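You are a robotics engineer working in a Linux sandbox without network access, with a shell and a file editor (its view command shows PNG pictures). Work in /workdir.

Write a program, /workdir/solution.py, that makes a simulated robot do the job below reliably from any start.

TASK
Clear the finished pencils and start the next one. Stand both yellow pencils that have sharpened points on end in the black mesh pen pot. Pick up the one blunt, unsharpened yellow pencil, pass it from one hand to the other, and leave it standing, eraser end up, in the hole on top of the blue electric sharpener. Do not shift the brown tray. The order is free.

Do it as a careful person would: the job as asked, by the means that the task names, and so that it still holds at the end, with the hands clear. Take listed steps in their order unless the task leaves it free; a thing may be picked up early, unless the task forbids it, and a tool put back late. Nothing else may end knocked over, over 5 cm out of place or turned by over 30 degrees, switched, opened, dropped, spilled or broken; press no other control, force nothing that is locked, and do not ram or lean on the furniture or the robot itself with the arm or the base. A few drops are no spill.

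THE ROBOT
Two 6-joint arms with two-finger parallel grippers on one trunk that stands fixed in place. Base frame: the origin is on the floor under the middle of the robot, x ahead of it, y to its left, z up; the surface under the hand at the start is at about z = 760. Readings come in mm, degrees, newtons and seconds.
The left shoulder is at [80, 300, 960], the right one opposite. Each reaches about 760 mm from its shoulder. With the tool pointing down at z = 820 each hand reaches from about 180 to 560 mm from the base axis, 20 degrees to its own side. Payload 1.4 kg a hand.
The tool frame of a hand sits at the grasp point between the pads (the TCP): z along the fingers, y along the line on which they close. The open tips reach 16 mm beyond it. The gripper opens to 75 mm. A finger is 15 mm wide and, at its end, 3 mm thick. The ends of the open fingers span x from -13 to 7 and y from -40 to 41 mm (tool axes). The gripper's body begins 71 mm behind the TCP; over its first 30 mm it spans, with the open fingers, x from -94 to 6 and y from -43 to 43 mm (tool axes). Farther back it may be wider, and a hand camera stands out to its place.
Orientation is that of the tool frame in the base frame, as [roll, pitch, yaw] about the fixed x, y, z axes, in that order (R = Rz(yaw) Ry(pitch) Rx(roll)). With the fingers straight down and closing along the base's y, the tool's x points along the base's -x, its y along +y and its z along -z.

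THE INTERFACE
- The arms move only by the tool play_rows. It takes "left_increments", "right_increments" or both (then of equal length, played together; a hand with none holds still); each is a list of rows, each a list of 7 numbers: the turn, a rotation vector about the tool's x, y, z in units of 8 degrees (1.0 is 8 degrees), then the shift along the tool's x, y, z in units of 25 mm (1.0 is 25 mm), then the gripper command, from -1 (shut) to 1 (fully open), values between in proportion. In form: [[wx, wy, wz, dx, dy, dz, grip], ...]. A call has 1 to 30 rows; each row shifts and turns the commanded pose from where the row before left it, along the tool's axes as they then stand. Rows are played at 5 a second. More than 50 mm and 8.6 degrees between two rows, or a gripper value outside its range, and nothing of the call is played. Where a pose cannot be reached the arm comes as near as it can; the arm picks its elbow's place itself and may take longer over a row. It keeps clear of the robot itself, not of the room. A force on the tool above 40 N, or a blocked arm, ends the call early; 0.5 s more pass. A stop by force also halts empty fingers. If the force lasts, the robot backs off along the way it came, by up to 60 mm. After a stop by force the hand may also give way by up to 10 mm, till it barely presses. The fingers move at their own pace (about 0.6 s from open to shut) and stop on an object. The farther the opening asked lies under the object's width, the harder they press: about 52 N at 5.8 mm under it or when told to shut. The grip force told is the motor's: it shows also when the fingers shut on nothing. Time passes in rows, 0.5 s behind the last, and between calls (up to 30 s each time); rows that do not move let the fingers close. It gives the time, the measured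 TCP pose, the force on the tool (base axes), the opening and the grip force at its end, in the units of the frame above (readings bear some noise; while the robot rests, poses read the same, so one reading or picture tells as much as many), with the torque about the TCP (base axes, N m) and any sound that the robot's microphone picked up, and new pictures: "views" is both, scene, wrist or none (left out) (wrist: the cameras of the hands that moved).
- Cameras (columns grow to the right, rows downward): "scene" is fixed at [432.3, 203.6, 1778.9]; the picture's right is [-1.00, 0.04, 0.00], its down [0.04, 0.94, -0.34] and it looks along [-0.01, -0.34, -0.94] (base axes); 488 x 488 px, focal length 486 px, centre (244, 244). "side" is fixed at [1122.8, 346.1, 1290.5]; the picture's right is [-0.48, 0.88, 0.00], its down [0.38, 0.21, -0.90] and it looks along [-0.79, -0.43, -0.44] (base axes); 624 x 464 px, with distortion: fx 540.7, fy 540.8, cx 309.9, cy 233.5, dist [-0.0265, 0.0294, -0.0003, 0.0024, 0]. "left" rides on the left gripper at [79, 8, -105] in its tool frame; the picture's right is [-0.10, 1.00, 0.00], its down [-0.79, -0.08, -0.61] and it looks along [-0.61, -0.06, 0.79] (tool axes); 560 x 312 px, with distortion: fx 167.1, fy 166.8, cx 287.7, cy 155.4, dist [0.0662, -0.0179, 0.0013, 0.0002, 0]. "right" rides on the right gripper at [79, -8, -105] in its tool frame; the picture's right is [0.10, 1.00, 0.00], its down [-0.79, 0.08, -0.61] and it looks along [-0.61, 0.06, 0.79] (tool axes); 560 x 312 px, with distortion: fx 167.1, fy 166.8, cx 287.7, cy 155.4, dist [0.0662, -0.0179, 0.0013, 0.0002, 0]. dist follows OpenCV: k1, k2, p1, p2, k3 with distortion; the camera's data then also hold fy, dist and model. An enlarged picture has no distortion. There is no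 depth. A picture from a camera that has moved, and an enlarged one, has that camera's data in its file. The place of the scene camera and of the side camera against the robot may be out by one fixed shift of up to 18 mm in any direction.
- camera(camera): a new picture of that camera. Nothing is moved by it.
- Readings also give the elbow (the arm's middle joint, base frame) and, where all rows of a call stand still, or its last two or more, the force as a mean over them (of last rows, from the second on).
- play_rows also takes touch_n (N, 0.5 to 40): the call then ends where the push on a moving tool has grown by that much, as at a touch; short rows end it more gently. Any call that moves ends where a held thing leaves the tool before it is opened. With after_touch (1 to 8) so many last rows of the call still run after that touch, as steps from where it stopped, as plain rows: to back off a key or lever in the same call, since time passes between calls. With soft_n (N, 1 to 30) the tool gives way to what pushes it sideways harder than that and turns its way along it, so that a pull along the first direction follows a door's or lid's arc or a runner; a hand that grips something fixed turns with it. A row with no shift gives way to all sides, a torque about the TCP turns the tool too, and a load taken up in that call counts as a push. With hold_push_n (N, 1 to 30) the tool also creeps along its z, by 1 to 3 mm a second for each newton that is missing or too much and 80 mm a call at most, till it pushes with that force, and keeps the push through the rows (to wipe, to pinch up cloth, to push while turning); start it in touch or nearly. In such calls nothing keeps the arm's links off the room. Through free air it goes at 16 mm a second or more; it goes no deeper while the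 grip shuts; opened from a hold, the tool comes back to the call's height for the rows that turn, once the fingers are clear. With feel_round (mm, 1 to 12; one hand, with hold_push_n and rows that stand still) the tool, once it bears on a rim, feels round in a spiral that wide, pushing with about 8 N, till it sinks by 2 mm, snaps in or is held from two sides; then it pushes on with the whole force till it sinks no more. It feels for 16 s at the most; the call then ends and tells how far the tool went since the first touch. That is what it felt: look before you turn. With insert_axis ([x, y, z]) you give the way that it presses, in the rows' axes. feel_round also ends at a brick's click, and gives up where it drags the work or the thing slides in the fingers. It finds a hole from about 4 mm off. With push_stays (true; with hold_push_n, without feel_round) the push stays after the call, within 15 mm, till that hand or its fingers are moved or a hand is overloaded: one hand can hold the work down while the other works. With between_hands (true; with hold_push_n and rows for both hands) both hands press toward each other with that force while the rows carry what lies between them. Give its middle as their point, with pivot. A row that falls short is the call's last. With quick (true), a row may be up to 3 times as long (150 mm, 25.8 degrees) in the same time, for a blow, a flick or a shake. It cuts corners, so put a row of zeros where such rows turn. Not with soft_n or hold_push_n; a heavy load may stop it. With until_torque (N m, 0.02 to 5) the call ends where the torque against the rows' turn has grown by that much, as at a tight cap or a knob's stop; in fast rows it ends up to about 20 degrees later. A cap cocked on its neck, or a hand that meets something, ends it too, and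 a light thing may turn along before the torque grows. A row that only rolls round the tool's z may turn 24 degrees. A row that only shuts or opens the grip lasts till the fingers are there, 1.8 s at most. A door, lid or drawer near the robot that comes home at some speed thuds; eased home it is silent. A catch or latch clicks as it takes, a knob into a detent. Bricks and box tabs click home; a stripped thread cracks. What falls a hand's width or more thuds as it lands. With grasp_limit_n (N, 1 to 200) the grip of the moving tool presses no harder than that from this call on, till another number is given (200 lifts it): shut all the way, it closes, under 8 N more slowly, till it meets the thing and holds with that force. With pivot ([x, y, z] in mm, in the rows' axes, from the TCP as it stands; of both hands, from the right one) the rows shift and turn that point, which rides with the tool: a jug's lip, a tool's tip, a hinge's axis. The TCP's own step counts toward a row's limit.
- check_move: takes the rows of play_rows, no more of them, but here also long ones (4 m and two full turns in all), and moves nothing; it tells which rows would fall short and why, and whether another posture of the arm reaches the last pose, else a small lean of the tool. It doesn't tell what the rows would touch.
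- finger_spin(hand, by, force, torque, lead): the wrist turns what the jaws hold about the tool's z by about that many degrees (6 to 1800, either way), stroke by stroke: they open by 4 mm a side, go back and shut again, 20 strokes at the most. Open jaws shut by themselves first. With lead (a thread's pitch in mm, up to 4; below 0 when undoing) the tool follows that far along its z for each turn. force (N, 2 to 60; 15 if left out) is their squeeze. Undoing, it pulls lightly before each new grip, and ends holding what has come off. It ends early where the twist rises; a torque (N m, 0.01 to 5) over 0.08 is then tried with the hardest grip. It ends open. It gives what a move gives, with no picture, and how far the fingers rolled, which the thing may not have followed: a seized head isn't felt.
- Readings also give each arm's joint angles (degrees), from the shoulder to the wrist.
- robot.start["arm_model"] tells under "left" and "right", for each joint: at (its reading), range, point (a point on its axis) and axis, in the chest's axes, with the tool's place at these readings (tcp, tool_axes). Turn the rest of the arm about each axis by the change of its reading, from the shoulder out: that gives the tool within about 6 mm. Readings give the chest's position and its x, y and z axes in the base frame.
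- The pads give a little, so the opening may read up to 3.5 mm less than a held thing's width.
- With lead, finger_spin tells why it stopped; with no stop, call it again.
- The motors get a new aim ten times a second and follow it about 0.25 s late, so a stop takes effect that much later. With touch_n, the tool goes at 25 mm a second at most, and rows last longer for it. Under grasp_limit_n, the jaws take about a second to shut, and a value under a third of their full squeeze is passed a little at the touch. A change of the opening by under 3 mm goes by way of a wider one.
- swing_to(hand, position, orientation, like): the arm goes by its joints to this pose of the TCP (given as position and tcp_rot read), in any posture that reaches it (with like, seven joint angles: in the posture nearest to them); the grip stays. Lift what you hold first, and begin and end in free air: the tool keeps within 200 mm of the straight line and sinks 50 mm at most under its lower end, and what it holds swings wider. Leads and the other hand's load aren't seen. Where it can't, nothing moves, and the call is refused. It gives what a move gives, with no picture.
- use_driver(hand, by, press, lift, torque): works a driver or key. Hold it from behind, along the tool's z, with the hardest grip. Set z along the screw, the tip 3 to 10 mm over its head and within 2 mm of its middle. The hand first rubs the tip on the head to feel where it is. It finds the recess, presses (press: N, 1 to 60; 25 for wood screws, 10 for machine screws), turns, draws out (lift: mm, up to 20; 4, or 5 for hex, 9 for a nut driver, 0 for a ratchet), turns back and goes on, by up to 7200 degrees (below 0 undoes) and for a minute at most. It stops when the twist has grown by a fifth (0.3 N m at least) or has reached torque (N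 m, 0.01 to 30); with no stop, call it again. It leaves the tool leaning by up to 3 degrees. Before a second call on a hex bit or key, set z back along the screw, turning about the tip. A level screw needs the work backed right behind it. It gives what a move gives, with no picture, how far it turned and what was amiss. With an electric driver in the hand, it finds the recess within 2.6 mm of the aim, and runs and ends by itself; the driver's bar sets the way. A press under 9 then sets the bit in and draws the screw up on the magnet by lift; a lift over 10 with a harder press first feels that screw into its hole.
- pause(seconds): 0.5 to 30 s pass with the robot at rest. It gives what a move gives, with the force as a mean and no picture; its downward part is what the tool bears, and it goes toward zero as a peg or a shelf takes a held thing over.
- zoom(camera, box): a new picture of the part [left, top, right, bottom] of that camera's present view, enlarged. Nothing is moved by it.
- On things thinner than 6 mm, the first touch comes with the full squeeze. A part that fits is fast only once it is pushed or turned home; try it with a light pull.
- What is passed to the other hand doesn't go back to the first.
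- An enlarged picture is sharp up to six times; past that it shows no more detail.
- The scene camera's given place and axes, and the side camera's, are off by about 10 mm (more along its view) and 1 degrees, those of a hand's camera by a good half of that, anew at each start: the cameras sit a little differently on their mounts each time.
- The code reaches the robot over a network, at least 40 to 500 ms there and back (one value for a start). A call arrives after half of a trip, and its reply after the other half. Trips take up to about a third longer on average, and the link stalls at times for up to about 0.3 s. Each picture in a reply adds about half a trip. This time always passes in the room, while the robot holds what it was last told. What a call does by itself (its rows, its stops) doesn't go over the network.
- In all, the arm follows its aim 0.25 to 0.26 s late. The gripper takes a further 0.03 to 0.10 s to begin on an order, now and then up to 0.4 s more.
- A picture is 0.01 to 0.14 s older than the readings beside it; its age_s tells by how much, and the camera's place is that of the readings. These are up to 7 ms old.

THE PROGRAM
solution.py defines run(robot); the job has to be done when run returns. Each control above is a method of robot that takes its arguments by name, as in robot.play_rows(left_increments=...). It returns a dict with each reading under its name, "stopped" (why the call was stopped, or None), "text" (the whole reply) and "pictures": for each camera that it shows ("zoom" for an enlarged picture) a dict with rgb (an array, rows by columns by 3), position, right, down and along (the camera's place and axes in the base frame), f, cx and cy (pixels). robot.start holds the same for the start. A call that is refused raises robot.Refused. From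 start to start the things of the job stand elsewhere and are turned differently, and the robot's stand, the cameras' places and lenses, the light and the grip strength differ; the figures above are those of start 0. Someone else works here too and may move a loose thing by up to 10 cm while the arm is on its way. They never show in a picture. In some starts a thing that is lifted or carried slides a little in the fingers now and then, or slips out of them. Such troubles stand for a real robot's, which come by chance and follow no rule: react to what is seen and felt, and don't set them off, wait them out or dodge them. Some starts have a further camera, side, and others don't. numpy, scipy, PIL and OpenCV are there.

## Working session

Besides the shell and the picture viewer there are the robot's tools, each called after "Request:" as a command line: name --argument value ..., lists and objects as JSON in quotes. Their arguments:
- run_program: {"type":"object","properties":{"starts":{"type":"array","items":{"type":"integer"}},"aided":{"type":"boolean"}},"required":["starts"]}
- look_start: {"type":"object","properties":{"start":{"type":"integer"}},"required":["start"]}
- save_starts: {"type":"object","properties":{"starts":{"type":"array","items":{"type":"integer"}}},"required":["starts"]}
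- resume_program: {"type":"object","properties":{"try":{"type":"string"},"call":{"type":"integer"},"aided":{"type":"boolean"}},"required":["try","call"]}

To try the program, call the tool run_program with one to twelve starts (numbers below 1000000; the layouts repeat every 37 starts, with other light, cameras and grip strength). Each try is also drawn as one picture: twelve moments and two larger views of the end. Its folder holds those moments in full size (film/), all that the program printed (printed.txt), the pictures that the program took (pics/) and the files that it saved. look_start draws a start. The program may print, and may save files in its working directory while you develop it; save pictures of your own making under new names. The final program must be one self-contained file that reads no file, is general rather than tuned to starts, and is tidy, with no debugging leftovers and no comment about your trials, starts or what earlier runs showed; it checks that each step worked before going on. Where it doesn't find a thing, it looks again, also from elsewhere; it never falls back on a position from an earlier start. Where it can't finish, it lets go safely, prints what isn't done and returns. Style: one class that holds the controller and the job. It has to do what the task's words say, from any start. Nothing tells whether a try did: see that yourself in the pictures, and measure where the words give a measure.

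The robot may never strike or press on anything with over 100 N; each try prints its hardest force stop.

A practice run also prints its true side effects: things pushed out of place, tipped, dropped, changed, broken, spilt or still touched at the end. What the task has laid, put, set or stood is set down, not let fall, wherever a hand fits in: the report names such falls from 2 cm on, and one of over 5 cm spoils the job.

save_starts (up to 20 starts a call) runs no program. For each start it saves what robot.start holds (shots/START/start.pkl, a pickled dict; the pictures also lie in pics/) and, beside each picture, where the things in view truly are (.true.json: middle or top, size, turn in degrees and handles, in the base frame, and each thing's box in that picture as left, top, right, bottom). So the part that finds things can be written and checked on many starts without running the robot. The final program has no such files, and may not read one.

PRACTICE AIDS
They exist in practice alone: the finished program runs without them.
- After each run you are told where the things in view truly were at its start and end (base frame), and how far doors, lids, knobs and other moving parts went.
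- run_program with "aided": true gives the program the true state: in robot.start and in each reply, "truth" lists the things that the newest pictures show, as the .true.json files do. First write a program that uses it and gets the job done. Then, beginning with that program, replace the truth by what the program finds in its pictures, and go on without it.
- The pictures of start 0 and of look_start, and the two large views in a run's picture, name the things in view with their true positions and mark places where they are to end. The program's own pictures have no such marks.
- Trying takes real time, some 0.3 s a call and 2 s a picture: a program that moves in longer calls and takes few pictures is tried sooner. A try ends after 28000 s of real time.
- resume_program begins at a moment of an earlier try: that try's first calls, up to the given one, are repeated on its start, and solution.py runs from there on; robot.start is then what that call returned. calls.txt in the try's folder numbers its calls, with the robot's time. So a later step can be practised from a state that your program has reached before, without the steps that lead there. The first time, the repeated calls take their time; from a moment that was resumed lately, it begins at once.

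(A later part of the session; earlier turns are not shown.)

```bash
cd /workdir && cat src/05_planning.py
```

```text
# ---------------------------------------------------------------- clearance

RAISES = np.array([(0, shoulder, elbow, 0, 0, 0)
                   for shoulder, elbow in ((10, 0), (25, 0), (0, 15), (20, 20), (45, 0), (10, 45))])
LOOKOUTS = np.random.default_rng(0).uniform((-50, -35, 22, -45, -72, -103), (85, 70, 125, 88, 72, 103), (40000, 6))
LOOKOUT_HEIGHT, ROUTE_MARGIN = 140.0, 28.0


def make_room(obstacles, clouds):
    """What a hand has to keep clear of: obstacles on the desk, and clouds of points (pencils, the other arm)."""
    maps, tops = zip(*obstacles)
    return SimpleNamespace(maps=np.dstack(maps).astype(np.float32), tops=np.array(tops),
                           cloud=cKDTree(np.vstack([np.zeros((1, 3)), *clouds])))


def arm_cloud(arm, q, opening):
    links = points_along(link_segments(arm, q), 10).reshape(-1, 1, 3) + LINK_RADIUS * np.vstack([np.eye(3), -np.eye(3)])
    return np.vstack([apply(forward(arm, q), hand_points(opening)), links.reshape(-1, 3)])


def clearances(room, points):
    """How far points are from each obstacle, from the trunk, and from the clouds."""
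    cloud = np.minimum(room.cloud.query(points, distance_upper_bound=80)[0], 80) - 6
    return np.concatenate([np.maximum(room.maps[grid_cells(points)], points[..., 2:] - room.tops),
                           points[..., :1] - TRUNK_FRONT, cloud[..., None]], -1)


def clearance(room, points):
    return clearances(room, points).min(-1)


def arm_clearances(arm, room, T, opening):
    """The clearances of hand and links at each pose, and last that from the desk, which only the fingers may touch."""
    points = apply(T, hand_points(opening))
    links = points_along(link_segments(arm, joints_for(arm, T))[..., 1:, :, :], 4)
    links = np.maximum(links, [TRUNK_FRONT + 100, -np.inf, 0])
    gaps = np.minimum(clearances(room, points).min(-2), clearances(room, links).min((-2, -3)) - LINK_RADIUS)
    return np.concatenate([gaps, points[..., 2 * len(FINGER):, 2:].min(-2) - DESK - 4], -1)


def arm_clearance(arm, room, T, opening=OPENING):
    return arm_clearances(arm, room, T, opening).min(-1)


def find_route(arm, room, start, goal, load, margin):
    """Joint angles from start to goal, by way of raised postures if need be, that keep arm and load (tool frame) clear.

    A stretch may come as near to an obstacle as start or goal are, if it begins or ends there.
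    """
    def gaps(q):
        T = forward(arm, q)
        points = apply(T, np.vstack([FINGER, load]))
        carried = np.dstack([clearances(room, points), points[..., 2] - DESK]).min(1)
        return np.minimum(arm_clearances(arm, room, T, OPENING), carried)

    def blocked(a, b):
        return (gaps(joint_path(arm, nodes[a], nodes[b])) < np.minimum(needed[a], needed[b])).any()

    park = mirrored(arm.hand, PARK)
    stops = [park] + [stop for q in (start, goal)
                      for stop in (*(q - RAISES), np.r_[q[0], park[1:]], np.r_[q[0], park[1:3], q[3:]])]
    nodes = np.vstack([start, goal, np.clip(stops, JOINT_LOW + 8, JOINT_HIGH - 8)])
    needed = np.minimum(gaps(nodes) - 3, margin)
    needed[2:] = margin
    cost, checked = np.abs(nodes[:, None] - nodes).max(-1) + 15, set()
    while (before := dijkstra(cost, indices=1, return_predecessors=True)[1])[0] >= 0:
        route = [0]
        while route[-1] != 1:
            route.append(before[route[-1]])
        for a, b in zip(route, route[1:]):
            if (a, b) not in checked and blocked(a, b):
                cost[a, b] = cost[b, a] = 0
                break
            checked.add((a, b))
        else:
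            return np.vstack([joint_path(arm, nodes[a], nodes[b]) for a, b in zip(route, route[1:])])
    return None


def plan_views(arm, room, lens, targets, earlier):
    """Postures, with their merits, from which a hand's camera shows a row of targets from a new side.

    `lens` is any view of that camera.
    """
    q = mirrored(arm.hand, LOOKOUTS)
    T = forward(arm, q)
    cameras = T @ inverse(lens.tool) @ lens.T
    middle, along = targets.mean(0), unit(targets[-1] - targets[0])
    sights = middle - cameras[:, :3, 3]
    planes = np.cross(along, unit(sights))
    from_above, off_range = np.clip(-2 * unit(sights)[:, 2], 0.05, 1), np.abs(norm(sights) - 200) / 500
    merit = np.minimum(norm(planes), 0.8) * from_above / (1 + off_range)
    for view in earlier:
        merit *= 0.05 + np.minimum(norm(np.cross(unit(planes), unit(np.cross(along, middle - eye(view))))), 0.85)
    shown = visible(lens, apply(lens.T @ inverse(cameras), targets))
    best = np.argsort(-merit * shown.mean(1) ** 3)[:400]
    high = apply(T[best], hand_points(OPENING))[..., 2].min(1) > DESK + LOOKOUT_HEIGHT
    best = best[high & (arm_clearance(arm, room, T[best]) > ROUTE_MARGIN + 5)]
    lines = targets + np.linspace(0.15, 0.9, 12)[:, None, None, None] * (cameras[best, None, :3, 3] - targets)
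    merit = merit[best] * (shown[best] & (clearance(room, lines).min(0) > 4)).mean(1) ** 3
    return list(zip(merit, q[best]))


# ---------------------------------------------------------------- planning
# A pencil's frame has its origin at the leading end (the blunt one, or that which goes into the pot) and its x toward
# that end. A grip is this frame in the tool's, with z away from the hand.

SHAFT = np.outer([-PENCIL_LENGTH, 0], X)
REVERSED = pose(turn(Z, 180), SHAFT[0])
HANDS_APART, GRIP_DEPTH = 60.0, 9.0
GRIP_AT, GRIP_TILT, GRIP_FLIP = combinations(np.arange(35, 156, 10), np.arange(-40, 41, 8), (0, 180))


def fingers_reach(down):
    """How far the finger tips go beyond the TCP in a direction of the tool's frame."""
    return (down @ FINGER[FINGER[:, 2] == FINGER_TIP].T).max(-1)


def make_grip(at, tilt, flip, depth):
    """Held `at` from the leading end and `depth` from the tips; that end lies on the camera's side unless flipped."""
    R = turn(Y, -np.asarray(tilt)) @ turn(Z, flip)
    centre = PAD + R[..., 2] * (fingers_reach(R[..., 2]) - depth - R[..., 2] @ PAD)[..., None]
    return pose(R, centre + np.asarray(at)[..., None] * R[..., 0])


def lying_frame(ends):
    return frame(direction(ends), np.cross(direction(ends), Z), ends[..., 1, :])


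def lies_flat(ends):
    """Whether a pencil lies on the desk or on a low thing, so that the fingers can't pass below it."""
    return ends[:, 2].max() < DESK + CLUTTER_HEIGHT + 12 and np.ptp(ends[:, 2]) < 12


def hover(arm, T, height=60.0):
    """The pose over a grasp, within the fingers' plane, and drawn toward the shoulder."""
    along = unit(np.cross(T[..., :3, 1], Z))
    inward = (unit(arm.base[:3, 3] - T[..., :3, 3]) * along).sum(-1, keepdims=True)
    return shifted(T, height * (np.cross(along, T[..., :3, 1]) + 0.3 * inward * along))


def reach_merit(arm, *stages):
    """Rates rows of poses by their distance from the joint limits; minus infinity out of reach."""
    room = np.min([joint_room(arm, T) for T in stages], 0)
    return np.where(room > 2, np.minimum(room, 10) + 0.02 * room, -np.inf)


def gap_merit(gap):
    return np.where(gap > 1, 0.6 * (np.minimum(gap, 15) - 15) + 0.08 * (np.minimum(gap, 35) - 35), -np.inf)


def best_clear(merit, gaps, most=1500):
    """The index (or None) and merit of the best choice once `gaps(indices)`, its clearance, is counted in."""
    order, best = best_first(merit, most), (None, -np.inf)
    for first in range(0, len(order), 50):
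        chunk = order[first:first + 50]
        if merit[chunk[0]] < best[1] + 1:
            break
        total = merit[chunk] + gap_merit(gaps(chunk))
        if total.max() > best[1]:
            best = chunk[total.argmax()], total.max()
    return best


def best_poses(arm, room, stages, bonus, most=1500):
    """The best of the rows of poses to pass through (or None), and its merit."""
    index, merit = best_clear(reach_merit(arm, *stages) + bonus,
                              lambda k: np.min([arm_clearance(arm, room, T[k]) for T in stages], 0), most)
    return None if index is None else [T[index] for T in stages], merit


def pot_frames(rim, standing):
    """Frames of a pencil on the pot's floor, and a bonus for room inside and for leaning away from the robot."""
    lean, way, aside = combinations((3, 12, 21), np.arange(0, 360, 30), (-15, 0, 15) if standing else (0,))
    up = unit(Z + np.tan(np.radians(lean))[:, None] * heading(way))
    depth = POT_HEIGHT - POT_FLOOR
    feet = rim - depth / 2 * (Z + up / up[:, 2:]) + aside[:, None] * heading(way + 90) + 3 * Z
    near_wall = np.clip(norm((feet - rim)[:, :2]) - 12, 0, None)
    bonus = 0.08 * np.minimum(lean, 12) * np.cos(np.radians(way)) - 0.2 * near_wall
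    for ends in standing:
        gap = distance_to_segment(points_along(np.stack([feet, feet + PENCIL_LENGTH * up], 1), 30), ends).min(1)
        bonus += 0.4 * (np.minimum(gap, 16) - 16)
    frames = frame(-up, Y, feet)[:, None] @ spin(X, np.arange(0, 360, 12))
    return frames.reshape(-1, 4, 4), np.repeat(bonus, frames.shape[1])


def plan_potting(arm, room, grip, frames, bonus, most=1500):
    """Poses over the pot, at its floor, and drawn back from the pencil."""
    down = frames @ inverse(grip)
    over = shifted(down, -(POT_HEIGHT + 20) * frames[:, :3, 0])
    return best_poses(arm, room, [over, down, shifted(backed(down, 45), 30 * Z)], bonus, most)


def plan_seating(arm, room, grip, hole, most=1500):
    """Poses over the sharpener's hole, at its floor, and drawn back from the pencil."""
    down = frame(-Z, Y, hole - HOLE_DEPTH * Z) @ spin(X, np.arange(0, 360, 5)) @ inverse(grip)
    yaw = np.abs(joints_for(arm, down)[:, 4])
    return best_poses(arm, room, [shifted(down, (HOLE_DEPTH + 30) * Z), down, backed(down, 55)], -0.05 * yaw, most)


def possible_picks(arm, room, ends, reversible):
    """Every way to grasp a lying pencil: merit, grip and its index, roll about the pencil, ends (leading one last)."""
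    flat = lies_flat(ends)
    grips = make_grip(GRIP_AT, GRIP_TILT, GRIP_FLIP, PENCIL_RADIUS if flat else GRIP_DEPTH)
    if flat and ends[:, 2].min() > DESK + CLUTTER_HEIGHT / 2:
        room = SimpleNamespace(**vars(room) | dict(tops=np.r_[ends[:, 2].min() - 15, room.tops[1:]]))
    picks = []
    for way, roll in product((ends, ends[::-1])[:1 + reversible], (0,) if flat else (0, -14, 14, -28, 28)):
        T = lying_frame(way) @ spin(X, roll) @ inverse(grips)
        merit = reach_merit(arm, T, hover(arm, T)) - tilt_cost(flat) - 0.008 * roll**2
        k = np.flatnonzero(np.isfinite(merit))
        if len(k):
            merit[k] += gap_merit(np.min([arm_clearance(arm, room, hover(arm, T[k], height)) for height in (0, 30)], 0))
        picks += [SimpleNamespace(hand=arm.hand, merit=merit[k], index=k, grip=grips[k], roll=spin(X, roll), ends=way)
                  for k in np.flatnonzero(np.isfinite(merit))]
    return picks


def plan_drawing_out(arm, room, T, ends):
    """The pose, a little higher than a grasp, that takes a flat pencil from under all that may overhang it."""
    shifts = np.arange(0, 121, 5)[:, None, None] * heading(azimuth(direction(ends)) + np.arange(0, 360, 15)) + 5 * Z
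    poses, gaps = shifted(T, shifts), clearance(room, points_along(ends, 30) + shifts[..., None, :]).min(-1)
    arm_gaps = arm_clearance(arm, room, poses)
    free = (gaps > gaps[0] - 3) & (arm_gaps > np.minimum(arm_gaps[0] - 1, 8))
    free &= (joint_room(arm, poses) > 1) & (joint_room(arm, hover(arm, poses)) > 1)
    merit = np.where(np.logical_and.accumulate(free), np.minimum(gaps, 20) - 0.05 * norm(shifts), -np.inf)
    return poses.reshape(-1, 4, 4)[merit.argmax()]


def tilt_cost(flat):
    """Tilted finger tips get less hold of a pencil, the more so if it lies flat."""
    return (0.012 if flat else 0.002) * GRIP_TILT**2


def laying_spots(arms, room, uses, reversible):
    """Frames of a pencil on free desk, with the merit of the best grasp at each; `uses` rates each arm's grips."""
    x, y, way = combinations(np.arange(330, 640, 25), np.arange(-160, 260, 25), np.arange(0, 360, 20))
    middles = np.c_[x, y, np.full(len(x), DESK + PENCIL_RADIUS)]
    ends = middles[:, None] + heading(way)[:, None] * [[-PENCIL_LENGTH / 2], [PENCIL_LENGTH / 2]]
    gap = clearance(room, points_along(ends, 20)).min(1)
    ends, gap = ends[gap > 6], gap[gap > 6]
    frames, grips = lying_frame(ends), make_grip(GRIP_AT, GRIP_TILT, GRIP_FLIP, PENCIL_RADIUS)
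    merit = np.full(len(frames), -np.inf)
    for hand, use in uses.items():
        arm, use = arms[hand], use - tilt_cost(True)
        for k, way in product(best_first(use, 40), (np.eye(4), REVERSED)[:1 + reversible]):
            T = frames @ way @ inverse(grips[k])
            better = np.flatnonzero(reach_merit(arm, T) + use[k] > merit + 1)
            if len(better):
                T = T[better]
                found = reach_merit(arm, T, hover(arm, T)) + use[k] + gap_merit(arm_clearance(arm, room, T) - 4)
                merit[better] = np.maximum(merit[better], found)
    return frames, np.maximum(merit, -40 - 0.05 * norm(ends.mean(1) - [430, 0, DESK])) + 0.2 * np.minimum(gap, 26)


def plan_laying(arm, room, grip, frames, merit):
    """Poses over a spot and with the finger tips on the desk."""
    down = frames @ inverse(grip)
    down[:, 2, 3] = DESK + max(fingers_reach(grip[:3, 2]), grip[:3, 3] @ grip[:3, 2] + PENCIL_RADIUS)
    return best_poses(arm, room, [hover(arm, down), down], merit)


def hands_gap(grip, roll, second_grip):
    """The clearance between a hand that holds a pencil and one that comes to take it, rolled about the pencil."""
    taker = grip @ spin(X, roll) @ inverse(second_grip)
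    points = np.vstack([apply(backed(taker, back), hand_points(opening))
                        for back, opening in ((0, 7), (0, OPENING + 10), (25, OPENING + 10))])
    return cKDTree(hand_points(7)).query(points)[0].min() - 5


def plan_meeting(giver, taker, room, grip, second_grip):
    """The giver's pose for a handover, best over bare desk, and the taker's roll about the pencil; or None."""
    x, y, z, way, rise, turned = combinations((400, 450, 500, 550), (-80, -25, 25, 80), (900, 950, 1000, 1050),
                                              np.arange(0, 360, 20), np.arange(-75, 76, 25), np.arange(0, 360, 20))
    along = heading(way) * np.cos(np.radians(rise))[:, None] + np.outer(np.sin(np.radians(rise)), Z)
    frames = frame(along, heading(way + 90), np.c_[x, y, z] + PENCIL_LENGTH / 2 * along) @ spin(X, turned)
    offers, best = frames @ inverse(grip), (-np.inf, None)
    bare_below = room.maps[grid_cells(apply(frames, points_along(SHAFT, 3)))].min((1, 2))
    bonus = reach_merit(giver, offers, backed(offers, 60)) - 0.02 * (z - 900) + 0.05 * np.clip(bare_below, -40, 80)
    frames, offers, bonus = (values[np.isfinite(bonus)] for values in (frames, offers, bonus))
    for roll in (120, 180, 240):
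        takes = frames @ spin(X, roll) @ inverse(second_grip)
        waits = backed(takes, 60)

        def gaps(k):
            arms = [arm_clearance(arm, room, T[k]) for arm, T in ((giver, offers), (taker, takes), (taker, waits))]
            return np.min([*arms, clearance(room, apply(frames[k], points_along(SHAFT, 12))).min(1)], 0) - 15

        apart = gap_merit(hands_gap(grip, roll, second_grip) - 4)
        k, merit = best_clear(bonus + reach_merit(taker, takes, waits) + apart, gaps)
        if merit > best[0]:
            best = merit, (offers[k], roll)
    return best[1]
```

```bash
cd /workdir && sed -n 1,330p src/06_control.py
```

```text
# ----------------------------------------------------------------- the job

ROUNDS = 16
RAISED = DESK + 215
HOLE_OFFSETS = np.array([(0, 0, 0), (-1.2, 0, 0), (1.2, 0, 0), (0, 0, 0), (0, 1.6, 0), (0, -1.6, 0),
                         (-2, 1.5, 0), (2, 0, 0), (-2, -1.5, 0)])


class PencilJob:
    """The controller and the job. A step that goes wrong raises RuntimeError; the job then looks again."""

    def __init__(self, robot):
        self.robot, self.now = robot, robot.start
        self.arms = {hand: make_arm(hand, USUAL_ERRORS) for hand in SIDE}
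        self.aim = {hand: self.read_pose(hand) for hand in SIDE}
        self.slack = dict.fromkeys(SIDE, 0.0)
        self.opening = dict.fromkeys(SIDE, FULL_OPENING)
        self.way_out = {}
        self.lenses, self.scene_error, self.tour_views = {}, np.eye(4), []
        self.obstacles = [disc(np.zeros(2), 2000, DESK + SHARPENER_HEIGHT)]
        self.pot = self.sharpener = self.seated = self.held = self.taker = None
        self.lying, self.potted = [], []
        self.times_laid = self.idle_rounds = 0

    # ------------------------------------------------------------ readings

    def read_pose(self, hand):
        R = Rotation.from_euler("xyz", self.now[hand + "_tcp_rot"], degrees=True).as_matrix()
        return pose(R, self.now[hand + "_position"])

    def read_joints(self, hand):
        return joints_for(NOMINAL[hand], self.read_pose(hand))

    def take_readings(self, reply):
        """Keeps a reply's readings, and the side of its play that each first joint now rests on."""
        before = {hand: self.read_joints(hand)[0] for hand in SIDE}
        self.now = reply
        for hand in SIDE:
            turned = self.read_joints(hand)[0] - before[hand]
            self.slack[hand] = np.clip(self.slack[hand] - turned / USUAL_ERRORS[PLAY][0], -1, 1)

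    def joints(self, hand):
        """The true joint angles."""
        q = self.read_joints(hand)
        return q + joint_errors(self.arms[hand], q, self.slack[hand])

    def tool(self, hand):
        return forward(self.arms[hand], self.joints(hand))

    def posture(self, hand):
        return self.arms[hand], self.joints(hand), self.now[hand + "_grip_width"]

    def grips_pencil(self, hand):
        return 2.5 < self.now[hand + "_grip_width"] < 10

    def carries(self, hand):
        return self.held is not None and self.held.hand == hand

    def held_ends(self):
        return apply(self.tool(self.held.hand) @ self.held.grip, SHAFT)

    def resting(self, without=None):
        """The ends of the known pencils that no hand holds."""
        lying = [pencil.ends for pencil in self.lying if pencil is not without]
        return lying + self.potted + ([] if self.seated is None else [self.seated])

    def room(self, hand=None, without=None, more=()):
        """All that is known to be in the way; for one hand, the other arm and its load too."""
        obstacles = self.obstacles + [disc(shape, radius, shape[2]) for shape, radius in
                                      ((self.pot, POT_RADIUS), (self.sharpener, SHARPENER_RADIUS)) if shape is not None]
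        pencils = self.resting(without)
        if hand and self.carries(OTHER[hand]):
            pencils.append(self.held_ends())
        arm = [arm_cloud(*self.posture(OTHER[hand]))] if hand else []
        return make_room(obstacles, [*(points_along(ends, 25) for ends in pencils), *arm, *more])

    # -------------------------------------------------------------- motion

    def aimed_joints(self, hand):
        return joints_for(NOMINAL[hand], self.aim[hand])

    def send(self, hand, joints):
        """Commands joint angles, and checks that the arm went free and that a held pencil is still there."""
        aims = forward(NOMINAL[hand], np.clip(joints, JOINT_LOW, JOINT_HIGH))
        aims = np.vstack([straight_path(A, B, 48, 8.4) for A, B in zip([self.aim[hand], *aims], aims)])
        for first in range(0, len(aims), 30):
            poses = np.array([self.aim[hand], *aims[first:first + 30]])
            steps = inverse(poses[:-1]) @ poses[1:]
            grip = np.full(len(steps), 2 * self.opening[hand] / FULL_OPENING - 1)
            rows = np.c_[turn_vector(steps[:, :3, :3]) / 8, steps[:, :3, 3] / 25, grip]
            self.take_readings(self.robot.play_rows(**{hand + "_increments": rows.tolist()}))
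            self.aim[hand] = self.read_pose(hand) if self.now["stopped"] else poses[-1]
            if self.held is not None and not self.grips_pencil(self.held.hand):
                self.held = None
                raise RuntimeError("the pencil has slipped out of the fingers")
            if self.now["stopped"]:
                raise RuntimeError(f"the {hand} arm was stopped: {self.now['stopped']}")

    def play(self, hand, path):
        """Runs an arm along true joint angles, leading each joint by its friction.

        If it ends far off, the robot has changed the commanded pose on the way, and the aim is set right.
        """
        before = self.read_joints(hand)
        lead = self.aimed_joints(hand) - before
        slack, last, aims = self.slack[hand], self.joints(hand)[0], []
        for true in path:
            if abs(true[0] - last) > 0.04:
                slack, last = -np.sign(true[0] - last), true[0]
            q = np.clip(true - joint_errors(self.arms[hand], true, slack), JOINT_LOW, JOINT_HIGH)
            lead, before = np.where(np.abs(q - before) > 0.04, np.sign(q - before) * FRICTION, lead + before - q), q
            aims.append(q + lead)
        self.send(hand, aims + aims[-1:] * 2)
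        miss = inverse(forward(NOMINAL[hand], before)) @ self.read_pose(hand)
        if norm(miss[:3, 3]) > 12 or norm(turn_vector(miss[:3, :3])) > 3:
            self.aim[hand] = self.aim[hand] @ miss

    def line(self, hand, goal, step=15.0):
        self.play(hand, joints_for(self.arms[hand], straight_path(self.tool(hand), goal, step)))

    def steer(self, hand, goal, step, gain=1.0):
        """Moves the aim on by what the hand lacks of a pose nearby, so that each joint keeps the lead it has."""
        misses = joints_for(self.arms[hand], straight_path(self.tool(hand), goal, step)) - self.joints(hand)
        self.send(hand, self.aimed_joints(hand) + gain * misses)

    def glide(self, hand, goal, way, step):
        """Steers to a pose along a direction, step by step; False if the hand gets stuck before it.

        The arm is soft, so a few steps against something press on it only lightly; friction too may hold it a while.
        """
        left = [(goal - self.tool(hand))[:3, 3] @ way]
        while left[-1] > 0.5:
            patience = 4 if (self.aim[hand] - self.read_pose(hand))[:3, 3] @ way > 12 else 10
            if (len(left) > patience and left[-1 - patience] - left[-1] < step) or len(left) > 60:
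                return False
            self.steer(hand, shifted(goal, -max(left[-1] - step, 0) * way), 0.7 * step, 0.8)
            left.append((goal - self.tool(hand))[:3, 3] @ way)
        return True

    def try_travel(self, hand, goal):
        """Goes round all that is in the way to true joint angles; False if there is no such route."""
        load = apply(self.held.grip, points_along(SHAFT, 16)) if self.carries(hand) else np.zeros((0, 3))
        room = self.room(hand)
        for margin in (ROUTE_MARGIN, ROUTE_MARGIN / 2):
            if (path := find_route(self.arms[hand], room, self.joints(hand), goal, load, margin)) is not None:
                self.play(hand, path)
                return True
        return False

    def travel(self, hand, goal):
        if not self.try_travel(hand, joints_for(self.arms[hand], goal)):
            raise RuntimeError(f"there is no free way for the {hand} arm")

    def park(self, *hands):
        """Takes arms out of the way; one that the other blocks goes second."""
        def off(hand):
            return np.abs(self.joints(hand) - mirrored(hand, PARK)).max()

        for hand in hands * 2:
            if off(hand) > 4:
                self.try_travel(hand, mirrored(hand, PARK))
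        if max(map(off, hands)) > 15:
            raise RuntimeError("an arm has no free way back")

    def set_opening(self, hand, width):
        self.opening[hand] = width
        self.send(hand, [self.aimed_joints(hand)] * 4)

    def withdraw(self, hand):
        """Leaves a tight place by its planned way out, with the fingers open unless they carry the pencil."""
        if not self.carries(hand) and self.opening[hand] < OPENING:
            self.set_opening(hand, OPENING)
        if hand in self.way_out:
            self.line(hand, self.way_out.pop(hand), 10.0)

    def release(self, hand, way_out):
        self.held, self.way_out[hand] = None, way_out
        self.withdraw(hand)

    # ------------------------------------------------------------ pictures

    def placed(self, camera, picture):
        """A picture as a view, with its camera's true pose."""
        view = make_view(camera, picture)
        if camera in SIDE:
            view.q, view.slack, view.tool = self.read_joints(camera), self.slack[camera], self.tool(camera)
            view.T = hand_camera_pose(self.arms[camera], view)
        else:
            view.T = self.scene_error @ view.given
        view.free = free_depth(view, [self.posture(hand) for hand in SIDE])
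        return view

    def picture(self, camera):
        return self.placed(camera, self.robot.camera(camera=camera)["pictures"][camera])

    def close_up(self, camera, points, margin=30.0):
        """An enlarged view of points and their surroundings, as far as the camera has them in its picture."""
        view = SimpleNamespace(**vars(self.lenses[camera]))
        if camera in SIDE:
            view.T = self.tool(camera) @ inverse(view.tool) @ view.T
        size = np.array(view.grey.shape[::-1])
        uv = pixels(view, (points[:, None] + margin * np.vstack([np.eye(3), -np.eye(3)])).reshape(-1, 3))
        uv = uv[((uv >= 0) & (uv < size)).all(1)]
        if not len(uv) or np.ptp(uv, axis=0).min() < 10:
            return self.picture(camera)
        box = [*np.floor(uv.min(0)), *np.ceil(uv.max(0))]
        return self.placed(camera, self.robot.zoom(camera=camera, box=[int(b) for b in box])["pictures"]["zoom"])

    def look_at(self, targets, earlier, keep_clear=(), margin=30.0):
        """Takes a free hand's camera to where it best shows a row of targets; returns a list of its view, if any."""
        choices = [(merit, hand, q) for hand in SIDE if not self.carries(hand) for merit, q in
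                   plan_views(self.arms[hand], self.room(hand, more=keep_clear), self.lenses[hand], targets, earlier)]
        for merit, hand, q in sorted(choices, key=lambda choice: -choice[0])[:6]:
            if merit > 0 and self.try_travel(hand, q):
                return [self.close_up(hand, targets, margin)]
        return []

    def search(self, find, targets, views, least=2, **options):
        """Adds from `least` to four hand views of the targets, until `find` makes something of them; else None."""
        for count in range(5):
            if count:
                views = views + self.look_at(targets, views[-2:], **options)
            if count >= least and (found := find(views)) is not None:
                return found
        return None

    def tour(self):
        views = []
        for hand in SIDE:
            for q in TOUR:
                self.play(hand, joint_path(self.arms[hand], self.joints(hand), mirrored(hand, q)))
                views.append(self.picture(hand))
            self.play(hand, joint_path(self.arms[hand], self.joints(hand), mirrored(hand, PARK)))
        return views

    def calibrate(self):
        """Raises and parks both arms, then finds the errors of arms and cameras from a tour of pictures."""
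        for hand in SIDE:
            self.line(hand, shifted(self.tool(hand), max(RAISED - self.tool(hand)[2, 3], 0) * Z), 25.0)
            self.opening[hand] = OPENING
            self.play(hand, joint_path(self.arms[hand], self.joints(hand), mirrored(hand, PARK)))
        views = [self.picture("scene"), *self.tour()]
        arms, poses, agreeing = calibrate(views)
        if agreeing[0] < 10 or np.median(agreeing) < 15:
            raise RuntimeError("the cameras could not be calibrated")
        for view, T in zip(views, poses):
            view.T = T
        rise = level_error(views)
        for view in views:
            view.T = shifted(view.T, rise * Z)
        for arm in arms.values():
            arm.base = shifted(arm.base, rise * Z)
        self.arms, self.scene_error, self.tour_views = arms, views[0].T @ inverse(views[0].given), views[1:]
        self.lenses = {camera: self.picture(camera) for camera in ("scene", *SIDE)}

    # ------------------------------------------------------------- looking

    def find_shape(self, scene, others, known, guess_in, spread):
        """The pot's rim or the sharpener's panel: where it was, unless it shows clearly better elsewhere; or None."""
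        def fit(guess, views):
            close = self.close_up("scene", guess[None, :3], 70)
            return fit_outline([close, *views], guess, spread if views else spread * KEEP_SIZE, 5.0)

        kept, kept_share = (None, 0) if known is None else fit(known, [])
        for guess in map(guess_in, [scene, *others[::4]]):
            for views in [others] * bool(others) + [[]] if guess is not None else []:
                shape, share = fit(guess, views)
                if max(share, kept_share) > 0.35:
                    return kept if kept_share > max(share - 0.1, 0.35) else shape
        return kept if kept_share > 0.35 else None

    def still_there(self, pencil):
        ends = follow_pencil([self.close_up("scene", pencil.ends)], pencil.ends, pencil.blunt, (8, 8, 0.1), 6.0)
        return ends is not None and norm(ends - pencil.ends).max() < 4

    def find_lying(self, view, others):
        """Adds the pencils that a view shows lying and that are not yet known."""
        stripes = yellow_stripes(view) if self.missing() else []
        close = [self.close_up("scene", stripe, 50) if view.camera == "scene" else view for stripe in stripes]
        for stripe, first in zip(stripes, close):
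            known = [at_height(view, ends, stripe[0, 2]) for ends in self.resting()]
            covered = [(distance_to_segment(points_along(stripe, 10), ends) < 9).mean() for ends in known]
            if not self.missing() or max(covered, default=0) > 0.45:
                continue
            pencil = lying_pencil(first, stripe, others) or self.search(
                lambda views: lying_pencil(first, stripe, views[1:]), points_along(stripe, 6), [first])
            if pencil and not any(norm(end[:2]) < POT_RADIUS and end[2] < -10 for end in pencil.ends - self.pot[:3]):
                self.lying.append(pencil)

    def check_pot(self, expected):
        """Finds the pencils that stand in the pot; the hands look too if the scene camera shows fewer than expected."""
        rim = self.pot[:3]
        targets = np.vstack([rim, ring_points(rim + 60 * Z, 80, 8), rim + 80 * Z])

        def find(views):
            self.potted = max(self.potted, potted_pencils(views[-1], rim), key=len)
            return self.potted if len(self.potted) >= min(expected, 2) else None

        self.potted = []
        self.obstacles.append(disc(rim, 100, DESK + PENCIL_LENGTH))
        self.search(find, targets, [self.close_up("scene", targets)], 0)
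        self.park(*SIDE)
        self.obstacles.pop()

    def check_sharpener(self):
        """Finds whether the blunt pencil stands in the sharpener."""
        hole = self.sharpener[:3]
        self.obstacles.append(disc(hole, 15, hole[2] + PENCIL_LENGTH - HOLE_DEPTH))
        targets = hole + np.outer(np.linspace(10, 140, 8), Z)
        self.seated = self.search(lambda views: seated_pencil(views, hole), targets, [])
        self.park(*SIDE)

    def missing(self):
        return len(self.resting()) + (self.held is not None) < 3

    def look_round(self):
        """Finds anew the pot, the sharpener and the pencils; what the scene camera misses, the hands look for."""
        for hand in SIDE:
            self.withdraw(hand)
        self.park(*SIDE)
        scene, others, self.tour_views = self.picture("scene"), self.tour_views, []
        pot = self.find_shape(scene, others, self.pot, pot_guess, POT_SPREAD)
        sharpener = self.find_shape(scene, others, self.sharpener, sharpener_guess, PANEL_SPREAD)
        if pot is None or sharpener is None:
            self.tour_views = self.look_from_above()
            raise RuntimeError("the pot or the sharpener is not to be seen")
        self.pot, self.sharpener = pot, sharpener
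        self.obstacles = fixed_obstacles(scene, [pencil_of(stripe, False) for stripe in yellow_stripes(scene)])
        self.lying = [pencil for pencil in self.lying if self.still_there(pencil)]
        self.check_pot(len(self.potted))
```

```bash
cd /workdir && sed -n 331,620p src/06_control.py; cat dev/debug.py
```

```text
        if self.seated is not None:
            self.check_sharpener()
        self.find_lying(scene, others)
        if self.missing():
            views = self.look_from_above()
            for view in views:
                self.find_lying(view, [other for other in views if other is not view])
        if self.missing():
            self.park(*SIDE)
            self.check_pot(len(self.potted) + 1)
        if self.missing() and self.seated is None and self.taker:
            self.check_sharpener()
        self.park(*SIDE)

    def look_from_above(self):
        """Hand views of the whole desk, from those postures of the tour that can be reached."""
        views = []
        for hand in SIDE:
            self.park(*SIDE)
            for q in mirrored(hand, TOUR[1::2]):
                free = arm_clearance(self.arms[hand], self.room(), forward(self.arms[hand], q)) > ROUTE_MARGIN
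                if free and self.try_travel(hand, q):
                    views.append(self.picture(hand))
        return views

    def measure_grip(self, views):
        """Sets the held pencil's grip right by views of it; returns its ends, or None if they don't show it."""
        held, tool = self.held, self.tool(self.held.hand)
        ends = held_pencil([hiding(view, self.resting()) for view in views], tool, self.held_ends(), held.blunt)
        if ends is not None:
            held.grip = inverse(tool) @ frame(direction(ends), (tool @ held.grip)[:3, 1], ends[1])
        return ends

    def confirm(self, shape, name, keep_clear):
        """The pot's rim or the sharpener's panel, set right by new views while the pencil is at it."""
        def find(views):
            found, share = fit_outline(views, shape, SHIFT_ONLY)
            return found if share > 0.3 else None

        targets = np.vstack([shape[:3], outline(shape, 8)[0], shape[:3] + Z])
        views = [self.close_up(camera, targets) for camera in ("scene", OTHER[self.held.hand])]
        if (found := self.search(find, targets, views, 0, keep_clear=keep_clear)) is None:
            raise RuntimeError(f"the {name} is no longer where it was seen")
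        return found

    # ------------------------------------------------------------ choosing

    def grip_uses(self, blunt):
        """For each hand, how well each grip of the table serves the pencil's next step."""
        room, grips = self.room(), make_grip(GRIP_AT, GRIP_TILT, GRIP_FLIP, 7.0)

        def rate(plan, wanted):
            return {hand: np.array([plan(arm, grip)[1] if want else -np.inf for grip, want in zip(grips, wanted)])
                    for hand, arm in self.arms.items()}

        if not blunt:
            frames = pot_frames(self.pot[:3], self.potted)
            return rate(lambda arm, grip: plan_potting(arm, room, grip, *frames, 200), GRIP_AT > 110)
        seating = rate(lambda arm, grip: plan_seating(arm, room, grip, self.sharpener[:3]), GRIP_AT > 60)
        apart = np.abs(GRIP_AT[:, None] - GRIP_AT) >= HANDS_APART
        uses = {hand: np.where(apart, seating[OTHER[hand]], -np.inf).max(1) for hand in SIDE}
        if self.taker:
            return {self.taker: seating[self.taker], OTHER[self.taker]: uses[OTHER[self.taker]] - 40}
        return uses

    def choose_pick(self, pencil):
        """The best grasp; and the spots where the pencil may be laid first, if no grasp serves its next step well."""
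        room, uses = self.room(without=pencil), self.grip_uses(pencil.blunt)
        picks = [pick for hand in SIDE for pick in possible_picks(self.arms[hand], room, pencil.ends, not pencil.blunt)]
        choices = [(pick.merit + uses[pick.hand][pick.index], pick, None) for pick in picks]
        if max((choice[0] for choice in choices), default=-np.inf) < 4 - 10 * self.times_laid:
            spots = laying_spots(self.arms, room, uses, not pencil.blunt)
            for pick in sorted(picks, key=lambda pick: 0.03 * abs(GRIP_AT[pick.index] - 95) - pick.merit)[:12]:
                detour = 70 if pencil.blunt and self.taker == OTHER[pick.hand] else 22
                laying = plan_laying(self.arms[pick.hand], room, pick.grip, *spots)[1]
                choices.append((pick.merit + laying - detour, pick, spots))
        merit, *choice = max(choices, key=lambda choice: choice[0], default=[-np.inf])
        return choice if merit > -np.inf else None

    def choose_pencil(self):
        """The next pencil, with its grasp and spots; the blunt one comes last, as it will stand in the way."""
        for pencil in sorted(self.lying, key=lambda pencil: (pencil.blunt, pencil.ends[:, 2].max())):
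            if choice := self.choose_pick(pencil):
                return pencil, *choice
        raise RuntimeError("a pencil lies where no hand can grasp it" if self.lying else "a pencil is not to be seen")

    # --------------------------------------------------------------- steps

    def pick_up(self):
        pencil, pick, spots = self.choose_pencil()
        self.idle_rounds = 0
        hand, arm, flat = pick.hand, self.arms[pick.hand], lies_flat(pencil.ends)
        self.travel(hand, hover(arm, lying_frame(pick.ends) @ pick.roll @ inverse(pick.grip)))
        views = [self.close_up(camera, points_along(pick.ends, 12)) for camera in (hand, "scene")]
        ends = follow_pencil(views, pick.ends, pencil.blunt, (8, 8, 0.3 if flat else 1.0), 10.0, with_end=False)
        self.lying = [other for other in self.lying if other is not pencil]
        if ends is None or norm(ends - pick.ends).max() > 10:
            raise RuntimeError("the pencil is no longer where it was seen")
        grasp = lying_frame(ends) @ pick.roll @ inverse(pick.grip)
        way = unit((grasp - hover(arm, grasp))[:3, 3])
        self.way_out[hand] = hover(arm, grasp)
        self.line(hand, hover(arm, grasp, 24), 8.0)
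        self.glide(hand, shifted(grasp, 4 * flat * way), way, 2.5)
        self.set_opening(hand, 0.0)
        if not self.grips_pencil(hand):
            raise RuntimeError("the fingers missed the pencil")
        self.held = SimpleNamespace(hand=hand, grip=pick.grip, blunt=pencil.blunt, spots=spots)
        if pencil.blunt and hand != self.taker:
            self.taker = None
        if flat:
            clear = plan_drawing_out(arm, self.room(), self.tool(hand), ends)
            self.line(hand, shifted(self.tool(hand), 5 * Z))
            self.line(hand, clear, 6.0)
            self.way_out[hand] = hover(arm, clear, 55)
        self.withdraw(hand)

    def sweep(self, poses):
        """The room that the carrying arm needs at these poses."""
        arm = self.arms[self.held.hand]
        return [arm_cloud(arm, joints_for(arm, T), OPENING) for T in poses]

    def bring(self, plan):
        """Carries the pencil to the first pose of a plan, until pictures show that it sits in the fingers as planned.

        Returns the plan's poses, set right for the measured grip; or None if there is no plan for that grip.
        """
        held = self.held
        for _ in range(4):
            self.park(OTHER[held.hand])
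            planned = held.grip
            if (poses := plan(planned)) is None:
                return None
            self.travel(held.hand, poses[0])
            targets = points_along(self.held_ends(), 12)
            views = [self.close_up("scene", targets, 60)]
            if self.search(self.measure_grip, targets, views, 1, keep_clear=self.sweep(poses), margin=50) is None:
                raise RuntimeError("the held pencil is not to be seen")
            if norm(apply(held.grip, SHAFT) - apply(planned, SHAFT)).max() < 8:
                return [T @ planned @ inverse(held.grip) for T in poses]
        raise RuntimeError("the pencil keeps sliding in the fingers")

    def lay_down(self):
        """Lays the held pencil on free desk, where it can be grasped in a way that serves better."""
        held, room = self.held, self.room()
        spots = held.spots or laying_spots(self.arms, room, self.grip_uses(held.blunt), not held.blunt)
        if (poses := self.bring(lambda grip: plan_laying(self.arms[held.hand], room, grip, *spots)[0])) is None:
            raise RuntimeError("there is no place to lay the pencil")
        over, down = poses
        self.way_out[held.hand] = over
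        self.line(held.hand, shifted(down, 10 * Z), 8.0)
        self.glide(held.hand, down, -Z, 2.5)
        ends = self.held_ends() * [1, 1, 0] + (DESK + PENCIL_RADIUS) * Z
        self.lying.append(SimpleNamespace(ends=ends, blunt=held.blunt))
        self.times_laid += 1
        self.release(held.hand, over)

    def put_in_pot(self):
        hand, room, frames = self.held.hand, self.room(), pot_frames(self.pot[:3], self.potted)
        if (poses := self.bring(lambda grip: plan_potting(self.arms[hand], room, grip, *frames)[0])) is None:
            return self.lay_down()
        pot = self.confirm(self.pot, "pot", self.sweep(poses))
        over, down, back = shifted(np.array(poses), (pot - self.pot)[:3] * [1, 1, 0])
        self.way_out[hand] = over
        self.line(hand, over)
        self.line(hand, down, 6.0)
        self.confirm(pot, "pot", self.sweep(poses))
        self.obstacles.append(disc(pot, 100, DESK + PENCIL_LENGTH))
        self.potted.append(self.held_ends())
        self.times_laid = 0
        self.release(hand, back)

    def hand_over(self):
        """Passes the held pencil to the other hand, in a grip that suits the sharpener."""
        held, room = self.held, self.room()
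        giver, taker = held.hand, OTHER[held.hand]
        grips = make_grip(GRIP_AT, GRIP_TILT, GRIP_FLIP, GRIP_DEPTH)
        merits = np.array([plan_seating(self.arms[taker], room, grip, self.sharpener[:3])[1] for grip in grips])
        meeting = SimpleNamespace()

        def plan(grip):
            apart = np.abs(GRIP_AT - (grip[:3, 3] - PAD) @ grip[:3, 0])
            merit = merits + 0.2 * np.minimum(apart, HANDS_APART) - tilt_cost(False)
            for k in best_first(np.where(apart > HANDS_APART - 15, merit, -np.inf), 6):
                if found := plan_meeting(self.arms[giver], self.arms[taker], room, grip, grips[k]):
                    meeting.grip, meeting.roll = grips[k], spin(X, found[1])
                    return [found[0]]
            return None

        def take_pose(back):
            return backed(self.tool(giver) @ held.grip @ meeting.roll @ inverse(meeting.grip), back)

        if self.bring(plan) is None:
            return self.lay_down()
        self.travel(taker, take_pose(60))
        expected = self.held_ends()
        ends = self.measure_grip([self.close_up(camera, points_along(expected, 12)) for camera in ("scene", *SIDE)])
        if ends is None or norm(ends - expected).max() > 10:
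            raise RuntimeError("the held pencil is no longer where it was seen")
        self.way_out[taker] = take_pose(60)
        self.line(taker, take_pose(28), 8.0)
        self.glide(taker, take_pose(0), take_pose(0)[:3, 2], 3.0)
        self.set_opening(taker, 0.0)
        if not self.grips_pencil(taker):
            raise RuntimeError("the second hand missed the pencil")
        del self.way_out[taker]
        held.hand, held.grip, self.taker = taker, meeting.grip, taker
        self.way_out[giver] = backed(self.tool(giver), 60)
        self.withdraw(giver)

    def put_in_sharpener(self):
        held, room, hole = self.held, self.room(), self.sharpener[:3]
        hand = held.hand
        if (poses := self.bring(lambda grip: plan_seating(self.arms[hand], room, grip, hole)[0])) is None:
            return self.lay_down()
        across, keep_clear = (poses[0] @ held.grip)[:3, 1], self.sweep(poses)

        def upright(point):
            return frame(-Z, across, point) @ inverse(held.grip)

        def find_hole(views):
            panel, share = fit_outline(views, self.sharpener, SHIFT_ONLY, 3.0)
            return panel[:3] if len(views) > 1 and share > 0.5 and self.measure_grip(views) is not None else None

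        targets = np.vstack([hole, ring_points(hole, 45, 6), hole + np.outer(np.linspace(20, 90, 5), Z)])
        for attempt, miss in enumerate(HOLE_OFFSETS):
            self.line(hand, upright(hole + 16 * Z), 4.0)
            if attempt % 3 == 0:
                hole = self.search(find_hole, targets, [], keep_clear=keep_clear, margin=15)
                if hole is None or angle_between(direction(self.held_ends()), -Z) > 5:
                    raise RuntimeError("pencil and sharpener are no longer as they were seen")
            self.way_out[hand] = upright(hole + miss + 25 * Z)
            if self.glide(hand, upright(hole + miss - 11 * Z), -Z, 1.8):
                self.steer(hand, upright(self.held_ends()[1] * [1, 1, 0] + (hole[2] - HOLE_DEPTH + 6) * Z), 2.0)
                if self.held_ends()[1, 2] < hole[2] - HOLE_DEPTH + 13:
                    self.confirm(self.sharpener, "sharpener", keep_clear)
                    self.seated = self.held_ends()
                    return self.release(hand, backed(self.tool(hand), 55))
            self.line(hand, shifted(self.tool(hand), (hole[2] + 25 - self.held_ends()[1, 2]) * Z), 4.0)
        raise RuntimeError("the pencil does not go into the sharpener")

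    def next_step(self):
        """Takes one pencil a stage further."""
        if self.held is None:
            self.idle_rounds += 1
            self.pick_up()
        if self.held.spots:
            self.lay_down()
        elif not self.held.blunt:
            self.put_in_pot()
        else:
            if self.held.hand != self.taker:
                self.hand_over()
            if self.held is not None:
                self.put_in_sharpener()

    def left_to_do(self):
        return (["a sharpened pencil is not in the pot"] * (2 - len(self.potted))
                + ["the blunt pencil is not in the sharpener"] * (self.seated is None))

    def attempt(self, step):
        """Runs a step and tells whether it worked."""
        try:
            step()
        except (RuntimeError, self.robot.Refused) as trouble:
            print(f"Trouble: {trouble}.")
            return False
        return True

    def run(self):
        if any(self.attempt(self.calibrate) for _ in range(2)):
            for _ in range(ROUNDS):
                if self.attempt(self.look_round):
                    if not self.left_to_do() or self.idle_rounds == 2:
                        break
                    self.attempt(self.next_step)
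        for hand in SIDE:
            self.attempt(lambda: self.withdraw(hand))
        if self.held is not None:
            self.attempt(self.lay_down)
        self.attempt(lambda: self.park(*SIDE))
        print("Not done: " + "; ".join(self.left_to_do()) + "." if self.left_to_do() else "Done.")


def run(robot):
    PencilJob(robot).run()


# ================= development only
import pickle, time, functools, traceback, os
np.set_printoptions(suppress=True, linewidth=190, precision=1)
T0 = time.time()
def say(*a): print(*[np.round(x,1) if isinstance(x,(float,np.floating)) else x for x in a], flush=True)
def pdesc(g):
    return f"at{(g[:3,3]-PAD)@g[:3,0]:.1f} ang{np.degrees(np.arctan2(g[2,0],g[0,0])):.1f} y{apply(g,SHAFT)[:,1]} dep{(g[:3,3]-PAD)@g[:3,2]:.1f}"
class Spy:
    def __init__(s, robot): s.robot=robot; s.start=robot.start; s.Refused=robot.Refused; s.n=0; s.pics=0; s.last=robot.start
    def __getattr__(s, name):
        f=getattr(s.robot,name)
        def g(**k):
            s.n+=1; r=f(**k); s.pics+=len(r.get('pictures') or {}); s.last=r
            if r.get('stopped') or 'sound' in r and r['sound']: say('   !!',s.n,name,r.get('stopped'),r.get('sound'),r['text'][:160].replace('\n',' '))
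            return r
        return g
class Dev(PencilJob):
    def stamp(s): return f"[c{s.robot.n} p{s.robot.pics} t{s.now['t']:.0f} r{time.time()-T0:.0f}]"
    def placed(s,camera,picture):
        v=super().placed(camera,picture); v.id=s.robot.pics
        if s.lenses:
            d={k:x for k,x in vars(v).items() if k not in('grey','yellow','rgb','free')}
            d['jpg']=cv2.imencode('.png',v.rgb)[1]; d['free']=cv2.imencode('.png',np.clip(v.free,0,6e4).astype(np.uint16))[1]
            os.makedirs('v',exist_ok=True); pickle.dump(d,open(f'v/{v.id}.pkl','wb'))
        return v
    def snapshot(s):
        d={k:x for k,x in vars(s).items() if k not in('robot','now','tour_views','lenses','obstacles')}
        d['lenses']={c:{k:x for k,x in vars(v).items() if k not in('grey','yellow')} for c,v in s.lenses.items()}
        d['obstacles']=[(m.astype(np.float16),t) for m,t in s.obstacles]; d['n']=s.robot.n; d['pics']=s.robot.pics
        import zlib; open(f's{s.robot.n}.pkl','wb').write(zlib.compress(pickle.dumps(d),1))
    def restore(s,path):
        import zlib; d=pickle.loads(zlib.decompress(open(path,'rb').read())); s.robot.n=d.pop('n'); s.robot.pics=d.pop('pics')
        for v in d['lenses'].values(): v['grey']=v['rgb'].mean(2,dtype=np.float32); v['yellow']=v['grey']
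        d['lenses']={c:SimpleNamespace(**v) for c,v in d['lenses'].items()}; d['obstacles']=[(m.astype(np.float32),t) for m,t in d['obstacles']]
        vars(s).update(d)
    def miss(s,hand,T):
        A=s.tool(hand); return f"miss {A[:3,3]-T[:3,3]} {norm(turn_vector(A[:3,:3]@T[:3,:3].T)):.1f}deg F{np.array(s.now[hand+'_force'])}"
    def try_travel(s,hand,goal):
        r=super().try_travel(hand,goal)
        if not r: say('   no route',hand,s.joints(hand),goal)
        return r
    def play(s,hand,path):
        super().play(hand,path); T=forward(s.arms[hand],path[-1]); A=s.tool(hand)
        e=norm(A[:3,3]-T[:3,3]),norm(turn_vector(A[:3,:3]@T[:3,:3].T)); MISSES.append(e)
        if e[0]>9 or e[1]>2.5: say('   play off',s.robot.n,hand,s.miss(hand,T),path[-1],'elbow min',path[:,2].min(),s.now['text'][:60].replace('\n',' '))
    def check_pot(s,k):
        super().check_pot(k); say('   potted',s.robot.pics,*[(e-s.pot[:3]).ravel().round().astype(int).tolist() for e in s.potted])
    def check_sharpener(s):
        super().check_sharpener(); say('   seated',s.robot.pics,s.seated is not None)
    def line(s,hand,goal,step=15.):
        super().line(hand,goal,step)
        if step==6 and VERBOSE and goal[2,3]>800: say('   line',hand[0],goal[:3,3],s.miss(hand,goal))
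    def glide(s,hand,goal,way,step):
        n=s.robot.n; r=super().glide(hand,goal,way,step)
        if VERBOSE: say('   glide',hand[0],r,s.robot.n-n,s.miss(hand,goal),'lead',(s.aim[hand]-s.read_pose(hand))[:3,3]@way)
        return r
    def set_opening(s,hand,w):
        super().set_opening(hand,w)
        if w==0 and VERBOSE: say('   shut',hand[0],s.now[hand+'_grip_width'],s.now[hand+'_finger_force'])
    def measure_grip(s,views):
        g=s.held.grip; pickle.dump(([v.id for v in views],s.tool(s.held.hand),s.held_ends(),s.held.blunt,s.resting()),open(f'v/g{s.robot.n}.pkl','wb')); r=super().measure_grip(views)
        say('   grip',[v.id for v in views],pdesc(g),'->',pdesc(s.held.grip) if r is not None else None); return r
    def confirm(s,shape,*a):
        r=super().confirm(shape,*a); say('   confirm',s.robot.pics,(r-shape)[:3]); return r
    def choose_pick(s,pencil):
        r=super().choose_pick(pencil)
        if not r: say('   no pick',pencil.ends); return r
        p=r[0]; say('   pick',p.hand,pdesc(p.grip),'roll',turn_vector(p.roll[:3,:3])[0],'merit',p.merit,p.ends[1].round(),'relocate' if r[1] else ''); return r
    def look_round(s):
        super().look_round()
        say('   pot',s.pot[[0,1,2,6]],'shp',s.sharpener[:4],'potted',len(s.potted),'lying',*[('B' if p.blunt else 'S')+str(p.ends.ravel().round().astype(int).tolist()) for p in s.lying])
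VERBOSE=True; MISSES=[]
def _wrap(name):
    f=getattr(Dev,name)
    def g(s,*a,**k):
        say(s.stamp(),name)
        if s.lenses and not s.tour_views: s.snapshot()
        return f(s,*a,**k)
    setattr(Dev,name,g)
for _n in ('calibrate','look_round','pick_up','lay_down','put_in_pot','hand_over','put_in_sharpener'): _wrap(_n)
def run(robot):
    import sys
    out=sys.stdout; sys.stdout=open('log.txt','w')
    job=Dev(Spy(robot))
    try: job.run(); say(job.stamp(),'misses',np.percentile(MISSES,[50,90],axis=0).ravel())
    except Exception: traceback.print_exc(file=sys.stdout); raise
    finally:
        sys.stdout.close(); sys.stdout=out
        print(*[l[:150] for l in open('log.txt') if l.startswith(('Trouble','Done','Not done'))],job.stamp(),sep='')
```

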